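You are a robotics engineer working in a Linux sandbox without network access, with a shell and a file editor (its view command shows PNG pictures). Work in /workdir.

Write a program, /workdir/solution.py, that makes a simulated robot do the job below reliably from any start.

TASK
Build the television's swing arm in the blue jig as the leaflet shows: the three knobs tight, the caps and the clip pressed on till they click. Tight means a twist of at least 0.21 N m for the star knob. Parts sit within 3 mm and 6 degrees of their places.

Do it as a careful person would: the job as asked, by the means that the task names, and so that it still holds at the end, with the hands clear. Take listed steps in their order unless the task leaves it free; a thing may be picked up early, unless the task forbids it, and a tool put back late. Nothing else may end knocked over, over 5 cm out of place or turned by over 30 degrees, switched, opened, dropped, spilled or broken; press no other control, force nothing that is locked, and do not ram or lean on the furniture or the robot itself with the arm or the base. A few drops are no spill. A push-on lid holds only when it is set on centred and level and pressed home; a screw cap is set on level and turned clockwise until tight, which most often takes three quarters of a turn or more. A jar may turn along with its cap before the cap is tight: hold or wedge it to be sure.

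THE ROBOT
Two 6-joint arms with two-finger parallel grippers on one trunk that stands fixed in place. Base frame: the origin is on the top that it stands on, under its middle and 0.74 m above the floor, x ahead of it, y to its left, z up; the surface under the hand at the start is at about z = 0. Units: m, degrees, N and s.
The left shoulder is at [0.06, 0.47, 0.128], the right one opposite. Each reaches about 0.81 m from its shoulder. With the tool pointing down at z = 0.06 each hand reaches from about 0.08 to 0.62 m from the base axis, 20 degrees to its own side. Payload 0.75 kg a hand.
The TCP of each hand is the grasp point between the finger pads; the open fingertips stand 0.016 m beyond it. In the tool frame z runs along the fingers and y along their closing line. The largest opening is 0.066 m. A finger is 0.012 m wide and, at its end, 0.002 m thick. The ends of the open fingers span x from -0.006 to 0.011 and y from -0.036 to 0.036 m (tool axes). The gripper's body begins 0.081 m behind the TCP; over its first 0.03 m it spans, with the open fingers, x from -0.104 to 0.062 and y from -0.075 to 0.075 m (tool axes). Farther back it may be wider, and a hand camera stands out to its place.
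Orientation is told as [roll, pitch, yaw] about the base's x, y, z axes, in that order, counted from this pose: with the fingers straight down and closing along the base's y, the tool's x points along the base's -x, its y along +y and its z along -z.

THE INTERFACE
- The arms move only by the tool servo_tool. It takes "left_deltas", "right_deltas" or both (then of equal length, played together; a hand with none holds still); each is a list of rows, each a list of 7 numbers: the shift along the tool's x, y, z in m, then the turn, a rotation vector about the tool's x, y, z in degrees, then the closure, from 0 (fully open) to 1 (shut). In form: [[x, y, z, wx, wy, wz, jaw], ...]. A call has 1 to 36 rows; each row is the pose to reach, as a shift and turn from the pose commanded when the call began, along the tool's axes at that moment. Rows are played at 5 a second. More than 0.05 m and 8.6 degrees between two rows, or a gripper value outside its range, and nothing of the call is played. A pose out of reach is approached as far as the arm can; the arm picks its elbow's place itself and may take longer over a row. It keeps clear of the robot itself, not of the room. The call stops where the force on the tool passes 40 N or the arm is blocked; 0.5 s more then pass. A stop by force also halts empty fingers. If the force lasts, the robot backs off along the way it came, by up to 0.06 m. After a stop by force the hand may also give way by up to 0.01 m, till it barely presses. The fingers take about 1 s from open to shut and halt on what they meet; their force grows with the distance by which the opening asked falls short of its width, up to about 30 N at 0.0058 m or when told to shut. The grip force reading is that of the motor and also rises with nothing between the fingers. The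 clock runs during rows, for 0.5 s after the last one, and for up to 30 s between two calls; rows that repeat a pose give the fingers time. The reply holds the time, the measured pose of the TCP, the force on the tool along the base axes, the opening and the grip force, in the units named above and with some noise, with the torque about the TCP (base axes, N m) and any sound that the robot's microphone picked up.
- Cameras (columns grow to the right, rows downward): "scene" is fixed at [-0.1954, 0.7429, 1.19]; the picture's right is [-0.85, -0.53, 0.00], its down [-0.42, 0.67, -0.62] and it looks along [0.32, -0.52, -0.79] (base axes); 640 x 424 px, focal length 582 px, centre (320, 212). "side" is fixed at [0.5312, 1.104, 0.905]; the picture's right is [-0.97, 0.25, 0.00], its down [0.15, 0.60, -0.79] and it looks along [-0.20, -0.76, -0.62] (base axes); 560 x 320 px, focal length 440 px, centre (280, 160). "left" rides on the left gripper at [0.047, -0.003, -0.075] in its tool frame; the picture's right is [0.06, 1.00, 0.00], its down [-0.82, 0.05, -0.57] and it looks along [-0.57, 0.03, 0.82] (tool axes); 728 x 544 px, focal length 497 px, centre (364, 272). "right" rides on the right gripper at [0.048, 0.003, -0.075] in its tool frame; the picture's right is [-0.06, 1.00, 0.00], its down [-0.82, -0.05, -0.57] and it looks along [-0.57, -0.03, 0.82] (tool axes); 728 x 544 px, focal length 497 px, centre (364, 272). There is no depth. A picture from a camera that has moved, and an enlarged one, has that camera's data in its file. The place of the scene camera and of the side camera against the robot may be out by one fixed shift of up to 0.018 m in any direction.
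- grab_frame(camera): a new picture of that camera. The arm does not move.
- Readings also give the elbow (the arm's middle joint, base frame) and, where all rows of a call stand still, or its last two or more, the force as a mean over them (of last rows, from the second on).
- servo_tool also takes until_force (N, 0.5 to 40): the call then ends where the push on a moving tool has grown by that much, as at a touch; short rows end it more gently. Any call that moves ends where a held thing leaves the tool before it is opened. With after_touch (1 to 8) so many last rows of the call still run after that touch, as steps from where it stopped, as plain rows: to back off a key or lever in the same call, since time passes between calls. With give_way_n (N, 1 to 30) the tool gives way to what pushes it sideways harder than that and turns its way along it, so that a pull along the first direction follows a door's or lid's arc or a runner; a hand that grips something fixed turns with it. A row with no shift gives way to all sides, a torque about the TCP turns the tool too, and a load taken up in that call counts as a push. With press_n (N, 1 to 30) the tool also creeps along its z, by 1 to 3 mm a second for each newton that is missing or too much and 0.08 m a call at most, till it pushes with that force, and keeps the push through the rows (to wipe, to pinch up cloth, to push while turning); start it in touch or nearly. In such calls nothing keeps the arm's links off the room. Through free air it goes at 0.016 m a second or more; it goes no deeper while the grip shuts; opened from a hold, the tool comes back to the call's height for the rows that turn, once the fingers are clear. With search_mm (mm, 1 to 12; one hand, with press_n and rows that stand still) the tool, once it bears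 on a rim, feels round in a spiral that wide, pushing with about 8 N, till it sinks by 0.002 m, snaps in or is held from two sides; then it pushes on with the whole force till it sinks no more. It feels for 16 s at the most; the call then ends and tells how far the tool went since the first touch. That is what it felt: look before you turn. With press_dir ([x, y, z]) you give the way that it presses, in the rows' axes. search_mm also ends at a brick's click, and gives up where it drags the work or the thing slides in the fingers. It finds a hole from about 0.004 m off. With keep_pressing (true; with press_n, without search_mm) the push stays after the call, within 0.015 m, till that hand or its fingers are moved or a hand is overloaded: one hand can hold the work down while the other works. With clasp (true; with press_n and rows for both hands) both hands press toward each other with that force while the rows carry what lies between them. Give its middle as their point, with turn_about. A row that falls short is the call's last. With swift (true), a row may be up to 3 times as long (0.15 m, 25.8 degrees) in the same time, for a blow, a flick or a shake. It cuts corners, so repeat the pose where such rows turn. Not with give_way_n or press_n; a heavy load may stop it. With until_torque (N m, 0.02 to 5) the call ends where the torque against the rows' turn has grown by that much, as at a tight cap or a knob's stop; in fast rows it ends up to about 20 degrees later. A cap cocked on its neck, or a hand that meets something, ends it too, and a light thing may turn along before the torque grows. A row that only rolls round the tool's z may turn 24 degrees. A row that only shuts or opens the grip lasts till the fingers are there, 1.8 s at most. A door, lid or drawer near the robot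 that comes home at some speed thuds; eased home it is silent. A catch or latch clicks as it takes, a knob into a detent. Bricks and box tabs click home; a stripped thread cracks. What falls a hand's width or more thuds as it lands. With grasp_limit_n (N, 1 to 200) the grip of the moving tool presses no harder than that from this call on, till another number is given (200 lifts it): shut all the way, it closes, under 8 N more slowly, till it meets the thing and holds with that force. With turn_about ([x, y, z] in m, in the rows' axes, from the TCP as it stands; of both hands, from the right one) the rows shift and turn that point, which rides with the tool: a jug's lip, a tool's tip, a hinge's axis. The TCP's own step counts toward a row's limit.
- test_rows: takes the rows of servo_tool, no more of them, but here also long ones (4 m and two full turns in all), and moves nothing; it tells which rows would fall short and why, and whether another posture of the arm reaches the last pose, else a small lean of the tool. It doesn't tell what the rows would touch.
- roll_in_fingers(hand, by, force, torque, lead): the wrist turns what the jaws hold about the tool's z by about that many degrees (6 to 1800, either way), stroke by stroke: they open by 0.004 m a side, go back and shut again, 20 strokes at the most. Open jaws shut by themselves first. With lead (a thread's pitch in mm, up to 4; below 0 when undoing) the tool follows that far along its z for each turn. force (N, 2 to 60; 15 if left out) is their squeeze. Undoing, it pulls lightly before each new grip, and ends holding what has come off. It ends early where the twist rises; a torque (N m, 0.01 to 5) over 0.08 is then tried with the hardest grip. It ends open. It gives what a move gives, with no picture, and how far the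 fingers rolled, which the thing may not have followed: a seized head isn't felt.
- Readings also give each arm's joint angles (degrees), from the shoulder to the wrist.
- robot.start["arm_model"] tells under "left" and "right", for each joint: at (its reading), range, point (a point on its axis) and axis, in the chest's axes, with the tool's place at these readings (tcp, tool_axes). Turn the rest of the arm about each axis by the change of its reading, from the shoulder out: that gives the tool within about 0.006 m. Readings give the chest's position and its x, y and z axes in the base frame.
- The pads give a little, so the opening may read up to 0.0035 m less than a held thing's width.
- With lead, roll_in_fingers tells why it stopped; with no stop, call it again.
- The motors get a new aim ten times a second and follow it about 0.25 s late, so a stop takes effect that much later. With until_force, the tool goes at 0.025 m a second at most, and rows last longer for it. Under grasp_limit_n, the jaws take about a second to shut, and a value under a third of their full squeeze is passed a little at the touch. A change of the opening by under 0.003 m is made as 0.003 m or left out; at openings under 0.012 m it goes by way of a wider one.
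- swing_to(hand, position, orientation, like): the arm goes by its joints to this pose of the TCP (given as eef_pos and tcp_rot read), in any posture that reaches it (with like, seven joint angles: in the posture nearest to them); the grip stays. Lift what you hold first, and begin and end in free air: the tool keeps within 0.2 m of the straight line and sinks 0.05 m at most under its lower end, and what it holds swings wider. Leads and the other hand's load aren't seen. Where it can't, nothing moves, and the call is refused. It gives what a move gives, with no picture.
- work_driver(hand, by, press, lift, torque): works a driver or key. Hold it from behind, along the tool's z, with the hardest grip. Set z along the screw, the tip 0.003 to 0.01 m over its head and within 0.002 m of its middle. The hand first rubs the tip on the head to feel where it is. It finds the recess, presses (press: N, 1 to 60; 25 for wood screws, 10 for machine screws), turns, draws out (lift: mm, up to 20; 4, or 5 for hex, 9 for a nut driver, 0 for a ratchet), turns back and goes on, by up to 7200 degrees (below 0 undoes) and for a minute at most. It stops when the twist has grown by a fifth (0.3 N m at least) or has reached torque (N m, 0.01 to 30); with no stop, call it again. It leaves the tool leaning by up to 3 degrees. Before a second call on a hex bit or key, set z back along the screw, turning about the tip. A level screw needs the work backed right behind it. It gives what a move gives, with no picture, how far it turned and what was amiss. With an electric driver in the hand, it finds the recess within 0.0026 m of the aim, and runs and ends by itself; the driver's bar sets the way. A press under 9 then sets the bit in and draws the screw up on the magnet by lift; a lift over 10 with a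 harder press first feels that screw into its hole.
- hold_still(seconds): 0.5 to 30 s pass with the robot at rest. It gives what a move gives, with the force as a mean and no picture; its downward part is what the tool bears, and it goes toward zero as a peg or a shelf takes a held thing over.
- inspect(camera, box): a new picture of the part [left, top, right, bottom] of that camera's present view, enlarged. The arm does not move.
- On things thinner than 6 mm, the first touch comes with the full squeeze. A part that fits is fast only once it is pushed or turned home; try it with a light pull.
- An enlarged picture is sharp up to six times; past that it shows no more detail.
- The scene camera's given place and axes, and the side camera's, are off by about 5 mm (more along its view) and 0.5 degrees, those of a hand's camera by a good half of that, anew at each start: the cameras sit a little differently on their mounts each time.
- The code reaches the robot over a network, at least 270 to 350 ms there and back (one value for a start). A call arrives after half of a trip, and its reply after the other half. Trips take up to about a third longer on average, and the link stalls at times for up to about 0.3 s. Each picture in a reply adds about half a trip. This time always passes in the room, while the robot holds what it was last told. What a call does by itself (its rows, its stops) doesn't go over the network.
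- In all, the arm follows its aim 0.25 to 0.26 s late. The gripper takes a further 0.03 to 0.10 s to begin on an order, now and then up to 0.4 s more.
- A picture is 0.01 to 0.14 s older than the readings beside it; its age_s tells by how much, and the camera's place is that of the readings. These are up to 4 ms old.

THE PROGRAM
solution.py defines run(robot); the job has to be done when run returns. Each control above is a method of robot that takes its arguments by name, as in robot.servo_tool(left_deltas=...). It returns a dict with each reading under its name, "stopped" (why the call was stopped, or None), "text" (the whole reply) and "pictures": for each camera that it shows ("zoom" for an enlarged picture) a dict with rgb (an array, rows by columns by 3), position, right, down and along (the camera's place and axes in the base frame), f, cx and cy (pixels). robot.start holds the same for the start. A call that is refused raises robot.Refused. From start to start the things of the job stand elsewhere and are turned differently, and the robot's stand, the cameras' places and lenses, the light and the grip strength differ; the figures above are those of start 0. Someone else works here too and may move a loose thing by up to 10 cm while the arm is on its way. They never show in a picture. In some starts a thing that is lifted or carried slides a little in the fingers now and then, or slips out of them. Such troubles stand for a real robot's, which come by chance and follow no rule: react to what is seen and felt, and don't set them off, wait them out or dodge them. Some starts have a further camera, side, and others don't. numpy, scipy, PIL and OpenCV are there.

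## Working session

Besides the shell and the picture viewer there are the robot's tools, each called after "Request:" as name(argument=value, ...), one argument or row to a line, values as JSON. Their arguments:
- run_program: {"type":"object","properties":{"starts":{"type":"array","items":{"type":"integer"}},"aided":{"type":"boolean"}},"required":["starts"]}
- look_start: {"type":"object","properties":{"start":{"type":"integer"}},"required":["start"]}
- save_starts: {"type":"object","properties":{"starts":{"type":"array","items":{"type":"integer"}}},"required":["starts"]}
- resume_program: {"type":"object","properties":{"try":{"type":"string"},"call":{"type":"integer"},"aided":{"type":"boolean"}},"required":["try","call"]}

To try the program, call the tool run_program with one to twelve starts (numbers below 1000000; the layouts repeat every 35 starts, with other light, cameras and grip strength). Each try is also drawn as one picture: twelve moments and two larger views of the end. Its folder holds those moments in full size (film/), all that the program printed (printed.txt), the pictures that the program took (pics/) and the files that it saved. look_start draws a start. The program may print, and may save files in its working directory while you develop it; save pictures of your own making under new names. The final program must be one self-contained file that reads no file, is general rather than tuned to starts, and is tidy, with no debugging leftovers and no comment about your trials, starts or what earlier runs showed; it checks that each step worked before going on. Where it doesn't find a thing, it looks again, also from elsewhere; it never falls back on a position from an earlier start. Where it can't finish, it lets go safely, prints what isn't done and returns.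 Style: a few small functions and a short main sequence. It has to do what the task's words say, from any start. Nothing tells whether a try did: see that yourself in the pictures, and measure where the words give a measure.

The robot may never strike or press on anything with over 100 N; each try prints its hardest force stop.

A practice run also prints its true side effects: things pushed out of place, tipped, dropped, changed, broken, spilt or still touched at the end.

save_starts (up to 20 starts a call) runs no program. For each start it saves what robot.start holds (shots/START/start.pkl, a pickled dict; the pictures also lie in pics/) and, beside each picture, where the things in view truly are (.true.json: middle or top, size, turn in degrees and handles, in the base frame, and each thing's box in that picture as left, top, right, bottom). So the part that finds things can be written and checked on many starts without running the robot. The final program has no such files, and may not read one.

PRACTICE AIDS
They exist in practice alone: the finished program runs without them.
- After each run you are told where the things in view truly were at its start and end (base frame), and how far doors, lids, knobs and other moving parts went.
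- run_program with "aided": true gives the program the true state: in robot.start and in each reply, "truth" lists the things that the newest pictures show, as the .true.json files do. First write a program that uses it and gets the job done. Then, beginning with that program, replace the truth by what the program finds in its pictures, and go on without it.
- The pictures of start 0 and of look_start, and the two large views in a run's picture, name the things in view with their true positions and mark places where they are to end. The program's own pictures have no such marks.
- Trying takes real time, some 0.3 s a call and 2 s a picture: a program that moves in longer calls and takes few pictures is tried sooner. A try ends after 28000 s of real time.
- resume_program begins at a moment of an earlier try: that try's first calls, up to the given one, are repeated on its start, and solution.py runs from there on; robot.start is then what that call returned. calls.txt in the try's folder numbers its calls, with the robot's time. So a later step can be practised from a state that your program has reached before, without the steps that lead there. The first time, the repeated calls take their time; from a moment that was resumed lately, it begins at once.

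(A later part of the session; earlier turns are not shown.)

```bash
cd /workdir; cat src/60_cell.py
```

```text
# ---------------------------------------------------------------- moving among the things

@functools.lru_cache(16)
def gripper_points(opening):
    """Points on the hand, in the tool's frame, and the room that each of them needs."""
    fingers = [(x, side * (opening / 2 / MM + y), 15.5 - up) for side in (1, -1) for up in (0, 6, 14, 24, 36, 50, 66, 82)
               for x in np.linspace(-2 - .37 * up, 9 + (.2 if up < 40 else .3) * up, 3) for y in (0, 1.6 + .45 * up)]
    body = [np.mgrid[-36:30:4j, -75:75:7j, -120:-81:3j], np.mgrid[35:62:2j, -24:24:3j, -110:-72:3j],
            np.mgrid[-108:-50:4j, -35:35:4j, -135:-92:3j], np.mgrid[-40:40:3j, -40:40:3j, -220:-150:3j]]
    points = np.concatenate([fingers] + [box.reshape(3, -1).T for box in body]) * MM
    return points, np.clip((TIP[2, 3] - points[:, 2]) * .06, 0, .015)


class Cell:
    """The two hands and all that is known of the things about them."""

    def __init__(self, robot):
        self.hands = [Hand(robot, side) for side in ("left", "right")]
        self.things, self.surveys = [], 0
        for hand in self.hands:
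            hand.swing(hand.home)
        views = self.survey()
        for hand in self.hands:
            find_eye(hand, [view for view in views if view.hand is hand])
        self.furniture = find_furniture(self.hands, views, find_jig(self.hands, [view.hand.placed(view) for view in views]))
        self.built = [self.furniture.pop(0)]
        self.take_stock(views)
        SURVEYED(self, views)  #D

    def survey(self):
        """Pictures of the whole bench, each time from other angles."""
        views = []
        self.park(*self.hands)
        for hand in self.hands:
            views += survey(hand, (0, 20, -20, 35, -35)[self.surveys % 5])
            hand.swing(hand.home)
        self.surveys += 1
        return views

    def views_of(self, spot):
        """Pictures of a spot on the bench from up to three sides."""
        hand = min(self.hands, key=lambda hand: norm(spot - hand.shoulder))
        points, needs = gripper_points(OPEN)
        goals = [shift(*spot[:2], .21) @ turn(z=yaw) @ shift(-back) @ DOWN for yaw in range(0, 360, 15) for back in (.13, .24)]
        goals = [goal for goal in goals if hand.leeway(goal) > 2 and norm(goal[:2, 3] - hand.shoulder[:2]) > .2
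                 and self.room(carry(goal, points), needs) > .02 and abs(hand.joints_for(goal)[5]) < 130]
        goals.sort(key=lambda goal: hand.joints_for(goal)[5])
        views, hand.opening = [], OPEN
        for third in filter(len, np.array_split(goals, 3)):
            self.travel(hand, min(third, key=lambda goal: round(norm(goal[:3, 3] - spot), 2)))
            views.append(hand.look())
        return views

    def take_stock(self, views):
        self.things = find_things(views, self.furniture + self.built)

    def find_again(self, thing):
        """Looks for a lost thing where it was last, and then all over. Washers may have gone with their board."""
        self.things = self.others(thing)
        views = self.views_of(thing.middle)
        found = find_all(views, thing.name, self.things, 1)
        if found and "washer" not in thing.name:
            self.things += found
        else:
            self.take_stock(views + self.survey())

    def others(self, *things):
        return [thing for thing in self.things if thing not in things]

    def room(self, points, needs, *ignored):
        """How far the points stay from the things, beyond what they need."""
        middle = points.mean(0)
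        near = [thing for thing in self.others(*ignored)
                if norm(thing.middle - middle) < thing.shape.radius + norm(points - middle, axis=1).max() + .03]
        return min([(thing.distance(points) - needs).min() for thing in near] + [.03])

    def route(self, hand, goal, height):
        """The joint angles of a way up to the height, across and down to the goal, with the room that it leaves."""
        ends = [hand.raised(pose, height) for pose in (hand.pose, goal)]
        across = np.linspace(*map(hand.joints_for, ends), 25)
        points, needs = gripper_points(round(hand.width, 3))
        if hand.part:
            load = carry(hand.held, hand.part.shape.edges[::8, :3])
            points, needs = np.r_[points, load], np.r_[needs, 0 * load[:, 0]]
        rooms = [self.room(carry(hand.pose_at(joints), points), needs, hand.part) for joints in across]
        return [*hand.line(hand.pose, ends[0]), *across[1:], *hand.line(ends[1], goal)], min(rooms)

    def travel(self, hand, goal):
        """Takes the hand to the pose over whatever lies between, with the other hand out of the way."""
        if goal is not hand.home:
            self.park(*(other for other in self.hands if other is not hand))
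        for height in np.arange(.06, HIGH + .001, .025):
            route, room = self.route(hand, goal, height)
            if room > .018:
                break
        if room < 0 and goal is not hand.home and hand.away:
            self.park(hand)
            self.travel(hand, goal)
        elif not hand.follow(route, .8):
            raise Trouble(f"the {hand.side} arm is held up")

    def park(self, *hands):
        for hand in hands:
            if hand.away:
                self.travel(hand, hand.home)

    def look(self, hand, *wanted):
        """A picture in which all but the wanted things count as screens."""
        return screened(hand.look(), self.others(*wanted))


# ---------------------------------------------------------------- choosing grips

GRIPS = {  # where the pads go (mm), their turns about z, the width there, and the most lean when it is built in
    "nylon washer": ((0, 0, 4.2), (0,), 32, 31), "steel washer": ((0, 0, 4.2), (0,), 30, 31),
    "bush": ((0, 0, 13), (0,), 17.5, 31), "knob": ((0, 0, 8), (0,), 30, 1),
    "long arm": ((76, 0, 9), (0, 180), 23.5, 31), "short arm": ((60, 0, 9), (0, 180), 23.5, 31),
    "swivel head": ((0, 0, 9), (0, 180), 33.8, 31), "plate": ((0, 0, 3), (0, 180), 56, 46),
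    "cap": ((0, 0, 8), (0,), 14.5, 31), "clip": ((0, 0, 9), (0, 180), 17.5, 21),
}
LEANS = sorted({*range(-180, 180, 10), 45, -45})
HOVER, TO_TAKE, TO_LEAVE = .04, .016, .008
Hold = collections.namedtuple("Hold", "worth pose")
Step = collections.namedtuple("Step", "worth thing hand grip start end final")


@functools.lru_cache(None)
def grips(name):
    """The poses of the tool in the part's frame."""
    spot, yaws, *_ = GRIPS[name]
    pad = at(z=PAD[2, 3] / MM) if name == "knob" else PAD
    tools = [at(*spot, yaw) @ turn(y=lean) @ DOWN @ inv(pad) for yaw in yaws for lean in LEANS]
    points, needs = gripper_points(OPEN)
    return np.array([tool for tool in tools if (SHAPES[name].distance(carry(tool, points)) > needs * .6).all()])


def opening_for(name, spare):
    return min(OPEN, GRIPS[name][2] * MM + spare)


def lean_of(tools):
    return np.degrees(np.arccos(np.clip(-tools[..., 2, 2], -1, 1)))


def holds(cell, thing, pose, period, most_lean=56, rise=HOVER, spare=TO_TAKE):
    """The best Hold for each hand and grip that can take the thing at this pose and raise it."""
    found, (points, needs) = {}, gripper_points(opening_for(thing.name, spare))
    for yaw in range(0, 360, period or 20):
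        turned = pose @ turn(z=yaw)
        tools = turned @ grips(thing.name)
        for k, hand in itertools.product(np.flatnonzero((lean_of(tools) < most_lean) & (abs(tools[:, 2, 1]) < .4)), cell.hands):
            joints, tool = hand.joints_for(tools[k]), tools[k]
            leeway = min(hand.leeway(tool), hand.leeway(shift(z=rise) @ tool))
            cloud = carry(tool, points)
            if leeway < 0 or (cloud[:, 2] - needs).min() < -.004:
                continue
            room = cell.room(np.r_[cloud, cloud + UP * rise / 2], np.r_[needs, needs], thing)
            worth = (min(leeway / 12, 1) + min(room / .004, 1) - 2 - (lean_of(tool) / 40) ** 2 - 3 * abs(tool[2, 1])
                     - .2 * (joints[5] / 150) ** 2)
            if room > -.001 and worth > found.get((hand, k), (-np.inf,))[0]:
                found[hand, k] = Hold(worth, turned)
    return found


def rest_poses(cell, thing):
    """Poses in which the thing could be laid down for a new grip: between the arms, and where it is."""
    spots = sorted(np.mgrid[.12:.5:.03, -.15:.16:.03, 0:1].reshape(3, -1).T,
                   key=lambda spot: max(norm(spot - hand.shoulder) for hand in cell.hands))
    poses, used = [], []
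    for spot in [thing.middle * (1, 1, 0), *spots]:
        if len(used) < 4 and all(norm(spot - other) > .05 for other in used) and cell.room(spot[None], .012, thing) > .025:
            ways = [shift(*spot) @ turn(z=yaw) @ lying(thing.name, tilt) for tilt in KINDS[thing.name].tilts[:1 + (thing.shape.radius < .03)]
                    for yaw in range(0, 360 if sum(tilt) % 180 else KINDS[thing.name].period or 1, 30)]
            ways = [pose for pose in ways if cell.room(carry(pose, thing.shape.edges[::4, :3]), 0, thing) > .012]
            poses, used = poses + ways, used + [spot] * bool(ways)
    return poses


def next_step(cell, things, goal, rise):
    """The first step of the best way to get one of the things to the goal, if need be by laying it down between."""
    name, period = things[0].name, KINDS[things[0].name].period
    starts = [(thing, holds(cell, thing, thing.pose, period)) for thing in things]
    ahead = final = holds(cell, things[0], goal, period * (name != "knob"), GRIPS[name][3], rise, TO_LEAVE)

    def best(starts):
        steps = [Step(hold.worth + ahead[way].worth, thing, way[0], grips(name)[way[1]], hold.pose, ahead[way].pose,
                      ahead[way] is final.get(way)) for thing, start in starts for way, hold in start.items() if way in ahead]
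        return max(steps, key=lambda step: step.worth, default=None)

    step = best(starts)
    if step is None or step.worth < -1.3:
        start = max(starts, key=lambda start: max([hold.worth for hold in start[1].values()], default=-np.inf))
        rests = [holds(cell, start[0], pose, period) for pose in rest_poses(cell, start[0])]
        ahead = dict(final)
        for rest in rests * 3:
            onward = max([hold.worth + ahead[way].worth for way, hold in rest.items() if way in ahead], default=-99) - 1
            ahead.update({way: Hold(hold.worth + onward, hold.pose) for way, hold in rest.items()
                          if hold.worth + onward > ahead.get(way, (-50,))[0]})
        step = max(filter(None, [step, best([start])]), key=lambda step: step.worth, default=None)
    if step is None:
        raise Trouble(f"no hand can bring the {name} to its place")
    LOG('step', name, step.hand.side, round(step.worth, 2), 'final' * step.final, step.start[:3, 3], lean_of(step.start @ step.grip), step.end[:3, 3], lean_of(step.end @ step.grip), step.hand.joints_for(step.end @ step.grip))  #D
    return step
```

```bash
cd /workdir; cat src/70_handle.py; cat dev/t1.py dev/debug.py dev/build.sh
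```

```text
# ---------------------------------------------------------------- taking and leaving

def take(cell, step):
    """Looks at the thing from close by, grips it and lifts it."""
    hand, thing, pose = step.hand, step.thing, step.start
    hand.opening = OPEN
    cell.travel(hand, shift(z=HOVER) @ pose @ step.grip)
    view = cell.look(hand, thing)
    pose, _ = max((slide(view, thing.shape, spun(thing.shape, pose, yaw), .012) for yaw in (0, -3, 3)), key=second)
    pose, score = best_fit([view], thing.shape, pose, (2, 2, 2, .5, .5, 4))
    SHOW('take', view, [(thing.shape, pose)], score, g6(step.start, pose))  #D
    if score < .4:
        raise Lost(thing)
    thing.move_to(pose)
    tool = pose @ step.grip
    tool = shift(z=max(0, -carry(tool, gripper_points(0)[0])[:, 2].min())) @ tool
    hand.opening = opening_for(thing.name, TO_TAKE)
    hand.descend(tool, (.02, .0005))
    hand.gripped = hand.set_jaws(0)
    LOG('width', hand.width, g6(tool, hand.pose))  #D
    if not -.005 < hand.width - opening_for(thing.name, 0) < .004:
        hand.set_jaws(hand.width + TO_TAKE)
        raise Lost(thing)
    hand.part, hand.held = thing, inv(hand.pose) @ pose
    hand.held = shift(y=-carry(hand.held, np.array(GRIPS[thing.name][0]) * MM)[1]) @ hand.held
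    hand.glide(shift(z=HOVER) @ tool)


def sight_held(hand, view):
    """Measures how the part sits in the fingers, in which it may have slid."""
    for give in (1, 2.5, 5):
        slack = np.array([2 * give, .4, 2 * give, 1, 5 * give, 2])
        pose, score = best_fit([view], hand.part.shape, hand.pose @ hand.held, slack, hand.pose @ PAD)
        SHOW('held', view, [(hand.part.shape, pose)], score, g6(hand.held, inv(hand.pose) @ pose))  #D
        if score > .45:
            break
    TRUE(hand.part.name, pose[:3, 3])  #D
    if score < .3:
        raise Trouble(f"the {hand.part.name} is not in the fingers as it should be")
    hand.held = inv(hand.pose) @ pose
    hand.part.move_to(pose)


def leave(hand):
    """Opens the fingers a little and rises."""
    thing, hand.part = hand.part, None
    thing.move_to(hand.pose @ hand.held)
    hand.set_jaws(opening_for(thing.name, TO_LEAVE))
    hand.glide(hand.raised(hand.pose, hand.pose[2, 3] + HOVER))


def lay_down(cell, step):
    hand = step.hand
    cell.travel(hand, shift(z=HOVER) @ step.end @ step.grip)
    sight_held(hand, cell.look(hand, step.thing))
    hand.descend(step.end @ inv(hand.held), (.01,))
    hand.lower(.018, 7)
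    LOG('laid', g6(step.end, hand.pose @ hand.held))  #D
    leave(hand)
    step.thing.move_to(step.end)


def let_go(cell, hand):
    """Sets down what the hand holds, as it hangs, on the nearest free spot."""
    thing, (points, needs) = hand.part, gripper_points(OPEN)
    drop = carry(thing.pose, thing.shape.points)[:, 2].min() - .02
    moves = [shift(*(spot - thing.middle)[:2], -drop) for spot in np.mgrid[.12:.5:.03, -.5:.51:.03, 0:1].reshape(3, -1).T]
    cloud = np.r_[carry(hand.pose, points), carry(thing.pose, thing.shape.points) - .02 * UP]
    move = max(moves, key=lambda move: min(hand.leeway(move @ hand.pose), 3) + 100 * cell.room(carry(move, cloud), 0, thing) - norm(move[:2, 3]))
    cell.travel(hand, move @ hand.pose)
    hand.lower(.05, 10)
    leave(hand)
    raise Lost(thing)


# ---------------------------------------------------------------- building

Job = collections.namedtuple("Job", "name base seat rise edge proud")


def jobs():
    """The leaflet's steps. Each part has a seat on an earlier one. Counted from the seat, it clears its post at rise,
    meets the close fit at edge, and stands proud until it is fastened."""
    for base, link in (("jig", "long arm"), ("long arm", "short arm"), ("short arm", "swivel head")):
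        seat = NEXT_SEAT.get(base, FIRST_SEAT)
        names, levels = ("nylon washer", "bush", link, "steel washer", "knob"), np.cumsum([0, WASHER, FLANGE, LINK, WASHER])
        for name, level, edge, proud in zip(names, levels, (30, 30, 27, POST, POST), (0, 0, 0, 0, 7.5)):
            yield Job(name, base, seat @ at(z=level), *np.array([POST - level, edge - level, proud]) * MM)
    yield Job("plate", "swivel head", STUDS, .016, .016, 0)
    for y in (STUD_GAP, -STUD_GAP):
        yield Job("cap", "swivel head", STUDS @ at(0, y, TAB), .011, .011, .004)
    yield Job("clip", "long arm", CLIP_SEAT, .014, .014, .004)


def sight_seat(cell, view, base, seat):
    """Where the picture shows the seat to be, going by its base and by what is built on that."""
    work, parts = Shape(), cell.built[cell.built.index(base):]
    for thing in parts:
        work.join(thing.shape, thing.pose)
    work.crop(seat[:3, 3], .06)
    move, score = best_fit([screened(view, cell.others(*parts))], work, np.eye(4), (2, 2, 1.5, .3, .3, .5), shift(*seat[:3, 3]))
    SHOW('work', view, [(work, move)], score, g6(seat, move @ seat))  #D
    return move @ seat


def line_up(cell, step, job):
    """Brings the part over its post by a look from beside it. Gives the seat's pose as seen."""
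    hand, tool = step.hand, step.end @ inv(step.hand.held)
    asides = [tool @ shift(0, y, (job.rise + .018) / tool[2, 2]) for y in (-.033, .033)]
    cell.travel(hand, max(asides, key=hand.leeway))
    view = cell.look(hand, step.thing)
    sight_held(hand, view)
    seat = sight_seat(cell, view, named(cell.built, job.base), step.end)
    hand.descend(seat @ inv(hand.held), (job.rise + .014, (job.rise + job.edge) / 2 + .008, job.edge + .003))
    return seat


def set_on(cell, step, job):
    """Lets the part down onto its seat, feeling for the way where it catches."""
    hand, thing = step.hand, step.thing
    for _ in range(3):
        seat = line_up(cell, step, job)
        for search in (2, 3, 0):
            hand.lower(gap(seat, thing.pose)[2] + .003, 10)
            LOG('down', g6(seat, thing.pose), hand.force)  #D
            if gap(seat, thing.pose)[2] < job.proud + .004 or not search:
                break
            hand.press(22 if thing.name in NEXT_SEAT else 8, search_mm=search)
        sight_held(hand, cell.look(hand, thing))
        LOG('DOWN', job.name, search, g6(seat, thing.pose))  #D
        if norm(gap(seat, thing.pose)[:2]) < .004 and gap(seat, thing.pose)[2] < job.proud + .006:
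            return seat
    raise Trouble(f"the {job.name} does not go on")


def screw_down(hand, seat):
    """Turns the knob down in strokes that end on a lobe's pitch, until it is tight."""
    hand.glide(seat @ inv(hand.held), .2, False)
    for _ in range(14):
        if hand.roll(155 - hand.aim[5], until_torque=.25)["stopped"]:
            for _ in range(5):
                hand.roll(4, 2)
                LOG('  twist', hand.twist, hand.joints[5])  #D
                if hand.twist > .33:
                    hand.roll(-2)
                    return
        LOG('  stroke', hand.twist, g6(seat, hand.pose @ hand.held)[:3], hand.width)  #D
        hand.set_jaws(opening_for("knob", .014))
        hand.roll(-60 * ((hand.aim[5] + 160) // 60), 23)
        hand.set_jaws(0)
    raise Trouble("the knob does not get tight")


def build_in(cell, step, job):
    seat = set_on(cell, step, job)
    if job.name == "knob":
        screw_down(step.hand, seat)
    elif job.proud:
        step.hand.press(28, 3)
        LOG('clicks', step.hand.clicks, g6(seat, step.hand.pose @ step.hand.held))  #D
        sight_held(step.hand, cell.look(step.hand, step.thing))  #D
    leave(step.hand)
    step.thing.move_to(step.end)
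    cell.built.append(step.thing)
    cell.look(step.hand); TRUE(job.name, step.thing.middle, step.thing.middle); SAVE(cell)  #D


def advance(cell, job):
    """Makes one move toward the job: frees a hand, looks for the part, lays it down for a new grip or builds it in."""
    for hand in cell.hands:
        if hand.part:
            let_go(cell, hand)
    things = [thing for thing in cell.others(*cell.built) if thing.name == job.name]
    if not things:
        cell.take_stock(cell.survey())
        raise Trouble(f"no {job.name} is in sight")
    step = next_step(cell, things, named(cell.built, job.base).pose @ job.seat, job.rise + .018)
    take(cell, step)
    if step.final:
        build_in(cell, step, job)
    else:
        lay_down(cell, step)


def install(cell, job):
    count, troubles, lost = len(cell.built), 0, []
    for _ in range(20):
        try:
            while lost:
                cell.find_again(lost.pop())
            advance(cell, job)
        except Trouble as trouble:
            LOG('TROUBLE', trouble)  #D
            lost += [trouble.thing] if isinstance(trouble, Lost) else []
            troubles += 1
            if troubles > 4:
                raise
        if len(cell.built) > count:
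            return
    raise Trouble(f"the {job.name} does not get to its place")


def run(robot):
    try:
        cell=RESTORE(robot)
        for job in list(jobs())[len(cell.built)-1:]: install(cell,job)
        cell.park(*cell.hands)
    except Exception: LOG(traceback.format_exc())
import os, pickle, time, traceback
cv2.setNumThreads(1)
np.set_printoptions(suppress=True,linewidth=250,precision=3)
ST=dict(calls=0,clock=0,last=None,n=0)
def g6(a,b): return (gap(a,b)*[1e3,1e3,1e3,1,1,1]).round(1)
def LOG(*a):
    with open('log.txt','a') as f: print(f"[{ST['calls']} {ST['clock']:.0f}s]",*[round(float(x),4) if isinstance(x,(float,np.floating)) else x for x in a],file=f)
def draw(view,items,crop=True,size=None,pad=15):
    pts=[view.trace(view.lines(s,T),T)[0] for s,T in items]; allp=np.concatenate(pts+[np.zeros((0,2))]); H,W=view.rgb.shape[:2]
    x0,y0,w,h=0,0,W,H
    if crop and len(allp):
        c=(allp.min(0)+allp.max(0))/2; e=(allp.max(0)-allp.min(0))+2*pad; w=max(e[0],e[1]*4/3); h=w*3/4; x0,y0=c[0]-w/2,c[1]-h/2
    k=(size or 728)/w
    im=cv2.warpAffine(np.ascontiguousarray(view.rgb[...,::-1]),np.array([[k,0,-x0*k],[0,k,-y0*k]]),(int(w*k+.5),int(h*k+.5)),flags=cv2.INTER_CUBIC)
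    im=(255*(im/255.)**.8).astype(np.uint8)
    for p,col in zip(pts,[(0,255,0),(255,0,255),(255,255,0),(0,255,255)]*9):
        for u,v in p: cv2.circle(im,(int((u-x0)*k*16),int((v-y0)*k*16)),10,col,-1,cv2.LINE_AA,4)
    return im
def SHOW(tag,view,items,*a):
    os.makedirs('dbg',exist_ok=True); ST['n']+=1; name=f"{ST['calls']:03d}{'abcdefghij'[ST['n']%10]}_{tag}"
    cv2.imwrite(f"dbg/{name}.jpg",draw(view,items,True,600,30),[1,92]); LOG(name[3:],*a)
    pickle.dump(dict(png=cv2.imencode('.png',view.rgb)[1],pose=view.pose,f=view.f,centre=view.centre,cast=view.hand.cast,width=view.hand.width,tool=view.hand.pose,
        screens=[(t.name,t.pose) for t in view.screens],items=[(next((k for k,v in SHAPES.items() if v is s),None),T) for s,T in items],built=[(t.name,t.pose) for t in ST['cell'].built] if 'cell' in ST else []),open(f"dbg/{name}.pkl",'wb'))
class Spy:
    def __init__(s,r): s.r=r; s.start=r.start; s.Refused=r.Refused
    def __getattr__(s,name):
        def call(**k):
            ST['calls']+=1; ST['n']=-1; r=getattr(s.r,name)(**k); ST['clock']=r.get('clock',ST['clock']); ST['last']=r
            if r.get('truth'): ST['truth']=r['truth']
            with open('replies.txt','a') as f: print(ST['calls'],name,{a:(len(b) if 'deltas' in a else b) for a,b in k.items()},r['text'].replace('\n',' | '),file=f)
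            if r.get('stopped') and 'changed by as much' not in r['stopped']: LOG('STOPPED',r['stopped'].replace('; the commanded pose is now the measured one',''))
            for l in r['text'].split('\n'):
                if any(w in l for w in('sound','click','thud','crack','heard')): LOG('SOUND',l)
            return r
        return call
def SURVEYED(cell,views):
    out={h.side:dict(mount=h.mount,views=[(cv2.imencode('.png',v.rgb)[1],v.joints) for v in views if v.hand is h]) for h in cell.hands}
    pickle.dump((out,cell.hands[0].robot.start.get('truth')),open('survey.pkl','wb')); LOG([h.flaws.round(1) for h in cell.hands],g6(np.eye(4),cell.built[0].pose)); SAVE(cell)
def SAVE(cell):
    ST['cell']=cell; os.makedirs('state',exist_ok=True); ix=lambda t:cell.things.index(t) if t else None
    pickle.dump(dict(hands=[{**h.__dict__,'robot':None,'part':ix(h.part)} for h in cell.hands],things=[(t.name,t.pose) for t in cell.things],built=[ix(t) for t in cell.built]),open(f"state/{ST['calls']}.pkl",'wb')); LOG('SAVED',len(cell.built)-1,'built')
def RESTORE(robot):
    robot=Spy(robot)
    if robot.start.get('clock',1)==0: return Cell(robot)
    run,call=open('/workdir/dev/resume.txt').read().split(); d=pickle.load(open(f'/workdir/runs/{run}/state/{call}.pkl','rb')); ST['calls']=int(call)
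    c=Cell.__new__(Cell); c.things=[Thing(*t) for t in d['things']]; c.built=[c.things[i] for i in d['built']]; c.hands=[]; c.stale=False; c.surveys=1; c.furniture=[t for t in c.things if t.name not in KINDS and t.name!='jig']
    for h in d['hands']:
        c.hands.append(Hand.__new__(Hand)); c.hands[-1].__dict__={**h,'robot':robot,'part':None if h['part'] is None else c.things[h['part']]}
    ST['cell']=c; return c
def TRUE(name,near,want=None):
    ts=[t for t in ST.get('truth',[]) if name in t['name']]
    if ts: t=min(ts,key=lambda t:norm(t['centre']-near)); LOG('  TRUE',t['name'],t['centre'],t['yaw'],'tilt',t['tilt'],t['foot_top_z'],'' if want is None else f"ERR {((t['centre']-want)*1e3).round(1)}")
#!/bin/bash
# build.sh [extra files...]  -> solution.py (debug) ; build.sh final -> stripped
cd /workdir
if [ "$1" = final ]; then cat src/*.py | grep -v '#D$' > solution.py; else cat src/*.py dev/debug.py "$@" > solution.py; fi
python3 -c "import runpy;runpy.run_path('solution.py')"
```

```bash
cd /workdir; cat src/20_shape.py src/25_parts.py
```

```text
# ---------------------------------------------------------------- shapes

class Shape:
    """The edges of a thing and the convex solids that hide them. It is drawn up in millimetres."""

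    def __init__(self, spacing=2.):
        self.spacing = spacing
        self.edges, self.marks = np.zeros((0, 6)), np.zeros((0, 6))
        self.flanks = np.zeros((0, 7))
        self.solids, self.points = [], np.zeros((0, 3))

    def _add(self, points, tangents, frame, drawn):
        rows = np.c_[carry(frame, points * MM), unit(tangents) @ frame[:3, :3].T]
        if drawn:
            self.marks = np.r_[self.marks, rows]
        else:
            self.edges = np.r_[self.edges, rows]

    def _along(self, a, b):
        count = int(norm(b - a) / self.spacing + .37) + 1
        return a + np.outer((np.arange(count) + .5) / count, b - a), np.tile(b - a, (count, 1))

    def path(self, corners, frame=np.eye(4), drawn=True):
        corners = np.array(corners, float)
        for a, b in zip(corners, corners[1:]):
            self._add(*self._along(a, b), frame, drawn)
        return self

    def ring(self, radius, z, frame=np.eye(4), drawn=True):
        spokes = circle(max(12, int(6.3 * radius / self.spacing)))
        self._add(spokes * radius + UP * z, np.cross(UP, spokes), frame, drawn)
        return self

    def solid(self, outline, low, high, frame=np.eye(4)):
        """An upright body on a convex, counter-clockwise outline."""
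        corners = np.array(outline, float)[:, :2]
        sides = np.roll(corners, -1, 0) - corners
        normals = np.r_[unit(np.c_[sides[:, 1], -sides[:, 0], 0 * sides[:, 0]]), [UP, -UP]]
        offsets = np.r_[(normals[:-2, :2] * corners).sum(1), high, -low] * MM
        self.solids.append(np.c_[normals, -offsets] @ inv(frame))
        self.points = np.r_[self.points, carry(frame, np.array([(*xy, z) for xy in corners for z in (low, high)]) * MM)]
        return self

    def hull(self, corners):
        self.solids.append(np.unique(ConvexHull(np.array(corners) * MM).equations.round(7), axis=0))
        self.points = np.r_[self.points, np.array(corners) * MM]
        return self

    def prism(self, outline, low, high, frame=np.eye(4)):
        for z in (low, high):
            self.path([(*corner, z) for corner in [*outline, outline[0]]], frame, False)
        for corner in outline:
            self.path([(*corner, low), (*corner, high)], frame, False)
        return self.solid(outline, low, high, frame)

    def box(self, x0, x1, y0, y1, low, high, frame=np.eye(4)):
        return self.prism([(x0, y0), (x1, y0), (x1, y1), (x0, y1)], low, high, frame)

    def rod(self, radius, low, high, frame=np.eye(4)):
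        centres, axes = self._along(UP * low, UP * high)
        rows = np.c_[carry(frame, centres * MM), unit(axes) @ frame[:3, :3].T, [radius * MM] * len(axes)]
        self.flanks = np.r_[self.flanks, rows]
        self.ring(radius, low, frame, False).ring(radius, high, frame, False)
        return self.solid(circle(20 if radius > 9 else 12) * radius * 1.01, low, high, frame)

    def join(self, other, pose=np.eye(4)):
        for name in ("edges", "marks", "flanks"):
            rows = getattr(other, name)
            rows = np.c_[carry(pose, rows[:, :3]), rows[:, 3:6] @ pose[:3, :3].T, rows[:, 6:]]
            setattr(self, name, np.r_[getattr(self, name), rows])
        self.solids += [planes @ inv(pose) for planes in other.solids]
        self.points = np.r_[self.points, carry(pose, other.points)]
        return self

    def crop(self, spot, radius):
        """Keeps the lines near the spot."""
        for name in ("edges", "marks", "flanks"):
            rows = getattr(self, name)
            setattr(self, name, rows[norm(rows[:, :3] - spot, axis=1) < radius])

    def middle(self):
        return (self.points.min(0) + self.points.max(0)) / 2

    def radius(self):
        return norm(self.points - self.middle, axis=1).max()

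    def planes(self):
        return np.concatenate(self.solids), np.cumsum([0] + [len(planes) for planes in self.solids[:-1]])

    def distance(self, points):
        """About how far the points lie outside the shape."""
        planes, starts = self.planes
        return np.maximum.reduceat(points @ planes[:, :3].T + planes[:, 3], starts, -1).min(-1)

    def trimmed(self):
        """Drops the edges that are buried in the shape or flush with its faces."""
        points, tangents = self.edges[:, None, :3], self.edges[:, None, 3:]
        across = unit(np.cross(tangents, [.31, .57, .76]))
        spokes = circle(16) * .7 * MM
        around = points + spokes[:, :1] * across + spokes[:, 1:2] * np.cross(tangents, across)
        inside = (self.distance(around) < 1e-6).sum(1)
        self.edges = self.edges[(abs(inside - 8) > 1) & (inside < 15)]
        return self

    def hides(self, eye, points):
        planes, starts = self.planes
        ahead = self.middle - eye
        hidden = (unit(points - eye) @ ahead) ** 2 > ahead @ ahead - (self.radius + MM) ** 2
        if hidden.any():
            room = -(planes[:, :3] @ eye + planes[:, 3] + .25 * MM).astype(np.float32)[:, None]
            rate = planes[:, :3].astype(np.float32) @ (points[hidden] - eye).astype(np.float32).T + 1e-12
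            share = room / rate
            enter, leave = np.where(rate < 0, share, 0), np.where(rate > 0, share, 1)
            hidden[hidden] = np.any([enter[a:b].max(0) < np.minimum(leave[a:b].min(0), 1)
                                     for a, b in zip(starts, [*starts[1:], None])], 0)
        return hidden

    def outline(self, eye):
        """Points and tangents of all its lines as seen from the eye, hidden or not."""
        centres, axes, radii = self.flanks[:, :3], self.flanks[:, 3:6], self.flanks[:, 6:]
        aside = np.cross(axes, eye - centres)
        lean = np.minimum(radii / (norm(aside, axis=1, keepdims=True) + 1e-9), 1)
        aside = unit(aside)
        middle, half = centres + radii * lean * np.cross(aside, axes), radii * np.sqrt(1 - lean ** 2) * aside
        seen = lean[:, 0] < 1
        rows = np.r_[self.edges, self.marks, np.c_[middle + half, axes][seen], np.c_[middle - half, axes][seen]]
        return rows[:, :3], rows[:, 3:]


# ---------------------------------------------------------------- the things
# A part's origin lies on the face that it sits on, with z up as it is built in.

SIDEWAYS = turn(z=90) @ turn(x=90)
WASHER, FLANGE, LINK, POST = 4, 3, 22, 48.5
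FIRST_SEAT = at(z=33, yaw=-14)
NEXT_SEAT = {"long arm": at(140, 0, LINK, 40), "short arm": at(110, 0, LINK, -76)}
STUDS, STUD_GAP, TAB = at(47, 0, LINK), 19, 5
SHEET, SHEET_MIDDLE = 3, at(16.5, 0, 8)
CLIP_SEAT = at(70, 0, LINK)


def with_post(shape, seat):
    return shape.rod(5.9, 0, 27.5, seat).rod(3.8, 27.5, POST - .5, seat)


def jig_shape():
    shape = Shape(3).box(-64.6, 325, -82.9, 56.4, 0, 11.3).box(-64.6, -49.6, -47.5, 47.5, 11.3, 81)
    shape.box(-49.6, -45, -38, 38, 14, 78).box(-45, 0, -17.7, 17.7, 11.3, 33).rod(17.7, 11.3, 33)
    for x in (-30, 310.6):
        for y in (-69.7, 47.1):
            shape.rod(4.3, 11.3, 14.1, at(x, y))
    frame = FIRST_SEAT
    for link, out in (("long arm", 118.3), ("short arm", 88.4), ("swivel head", 27.2)):
        frame = frame @ at(z=WASHER + FLANGE)
        shape.box(-4.75, 4.75, -18.8, 18.8, 11.3 - frame[2, 3] / MM, 0, frame @ at(out))
        for side in (0, 180):
            horn = [(12.9, 0), (18.8, 0), (18.8, 11.2), (16, 11.2), (12.9, 6.2)]
            shape.prism(horn, -4.75, 4.75, frame @ at(out, yaw=side) @ SIDEWAYS)
        frame = frame @ NEXT_SEAT.get(link, np.eye(4))
    return with_post(shape, FIRST_SEAT).trimmed()


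def link_shape(length):
    shape = Shape(2.5).rod(16.9, 0, LINK).rod(16.9, 0, LINK, at(length)).box(0, length, -11.7, 11.7, 0, LINK)
    return with_post(shape.ring(9.05, LINK), at(length, z=LINK)).trimmed()


def head_shape():
    shape = Shape().rod(16.95, 0, LINK).box(0, 40, -11.7, 11.7, 0, LINK).box(37, 58, -27.8, 27.8, 0, LINK - .5)
    for y in (STUD_GAP, -STUD_GAP):
        shape.rod(3.9, -.5, 16, STUDS @ at(y=y))
    return shape.ring(9.15, LINK).trimmed()


def knob_shape():
    shape = Shape(1.5).solid(circle(12) * 15.7, 4, 15).rod(6.2, 0, 17).ring(4.2, 17).ring(4.2, 0)
    angles = np.linspace(0, 2 * np.pi, 61)
    radii = 15.5 + 1.2 * np.cos(6 * angles)
    for z in (4, 15):
        shape.path(np.c_[radii * np.cos(angles), radii * np.sin(angles), z + 0 * angles])
    return shape


def plate_shape():
    shape = Shape(2.5).box(-SHEET / 2, SHEET / 2, -57, 57, -48, 48, SHEET_MIDDLE).box(-8, 15, -28, 28, 0, TAB)
    for side in (1, -1):
        for end in (1, -1):
            shape.ring(4.4, TAB * (end > 0), at(y=side * STUD_GAP))
            for face in (1, -1):
                shape.ring(2.1, face * SHEET / 2, SHEET_MIDDLE @ at(0, 37.5 * side, 37.5 * end) @ SIDEWAYS)
    return shape.trimmed()


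def clip_shape():
    shape = Shape(1.5).box(-7.6, 7.6, -15.4, 15.4, 0, 2.9).box(-7.6, 7.6, -8.8, 8.8, 11, 13.9)
    for side in (0, 180):
        shape.box(-7.6, 7.6, 12.6, 15.4, -13.5, 0, at(yaw=side)).box(-7.6, 7.6, 5.7, 8.8, 2.9, 11, at(yaw=side))
    return shape.trimmed()


def board_shape():
    shape = Shape(3).box(-94.8, 94.8, -55.9, 55.9, 0, 7.6)
    for x, y in itertools.product((-64, 0, 64), (-32, 32)):
        shape.solid(circle(8) * 10, 7.6, 18, at(x, y))
    return shape


def rack_shape():
    shape = Shape(3).box(-40, 16, -60, 60, 0, 5.8)
    return shape.box(2, 6.8, -60, 60, 5.8, 22.7).box(-6.8, -2, -60, 60, 5.8, 22.7).trimmed()


def leaflet_shape():
    shape = Shape(5).box(0, 3, -210, 210, 0, 297, at(z=3) @ turn(y=31))
    return shape.solid([(5, 0), (300, 0), (150, 235)], -210, 210, turn(x=90))


def bench_shape():
    """The bench's top, with the walls behind it and to its right."""
    shape = Shape(20).path([(-710, -432, 0), (710, -432, 0), (710, 432, 0), (-710, 432, 0), (-710, -432, 0)])
    return shape.solid(circle(4) * 1000 + (1427, 0, 0), 0, 900).solid(circle(4) * 1000 + (0, 1150, 0), 0, 900)


def finger_shape(width, margin=0.):
    """The fingers in the tool's frame, as the hand's camera sees them."""
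    shape = Shape(1.5)
    for side in (1, -1):
        corners = np.array([(16, 17.8, -20.5), (8.9, 1.6, 15.5), (8.9, 0, 15.5), (-1, 0, 15.5), (-22.9, 6.2, -44.5),
                            (-34, 9, -75), (-34, 43, -75), (27, 43, -75), (27, 9, -75)])
        knuckle = np.array([(x, y, z) for x, z in ((15, -28), (24, -35), (26, -48), (15, -80)) for y in (4, 60)])
        corners, knuckle = ((points + (0, width / 2 / MM, 0)) * (1, side, 1) for points in (corners, knuckle))
        shape.path(corners[:5]).path(corners[[2, 3, 2, 3]])
        for points in (corners, knuckle):
            shape.hull(np.concatenate([points + margin * step for step in np.r_[np.eye(3), -np.eye(3)]]))
    return shape


SHAPES = {
    "jig": jig_shape(), "rack": rack_shape(), "leaflet": leaflet_shape(), "bench": bench_shape(),
    "pole": Shape(20).rod(55, 0, 45).rod(45, 45, 700), "arm's foot": Shape(20).rod(108, 0, 14).rod(75, 14, 170),
    "board": board_shape(),
    "long arm": link_shape(140), "short arm": link_shape(110), "swivel head": head_shape(),
    "nylon washer": Shape(1.5).rod(16, 0, WASHER).ring(6.3, WASHER),
    "steel washer": Shape(1.5).rod(15, 0, WASHER).ring(4.35, WASHER),
    "bush": Shape(1.5).rod(14, 0, 2.8).rod(8.73, 2.8, 22.8).ring(6.2, 22.8).ring(6.2, 0).trimmed(),
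    "knob": knob_shape(), "plate": plate_shape(), "cap": Shape(1.2).rod(7.3, 0, 12.8).ring(4.2, 0),
    "clip": clip_shape(),
}

Kind = collections.namedtuple("Kind", "count colour period tilts")
KINDS = {  # period: the turn after which it looks the same, 0 if round; tilts: the ways to lie, about x and y
    "board": Kind(1, "brown", 180, [(0, 0)]), "rack": Kind(1, "brown", 360, [(0, 0)]),
    "swivel head": Kind(1, "red", 360, [(0, 0), (0, 165), (90, 0), (-90, 0), (0, 90)]),
    "long arm": Kind(1, "dark", 360, [(0, 0), (90, 0), (-90, 0)]),
    "clip": Kind(1, "green", 180, [(0, 90), (0, 0), (0, 180), (90, 0)]),
    "cap": Kind(2, "yellow", 0, [(0, 0), (0, 90), (0, 180)]),
    "bush": Kind(3, "brown", 0, [(0, 0), (0, 105), (0, 180)]),
    "knob": Kind(3, "dark", 60, [(0, 0), (0, 180), (90, 0)]),
    "nylon washer": Kind(3, "grey", 0, [(0, 0)]), "steel washer": Kind(3, "grey", 0, [(0, 0)]),
    "short arm": Kind(1, "grey", 360, [(0, 0), (90, 0), (-90, 0)]),
    "plate": Kind(1, "grey", 360, [(0, 90), (0, -61), (0, -114)]),
}


class Thing:
    def __init__(self, name, pose, shape=None):
        self.name, self.shape = name, shape or SHAPES[name]
        self.move_to(pose)

    def move_to(self, pose):
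        self.pose, self.back, self.middle = pose, inv(pose), carry(pose, self.shape.middle)

    def distance(self, points):
        return self.shape.distance(carry(self.back, points))

    def hides(self, eye, points):
        return self.shape.hides(carry(self.back, eye), carry(self.back, points))
```

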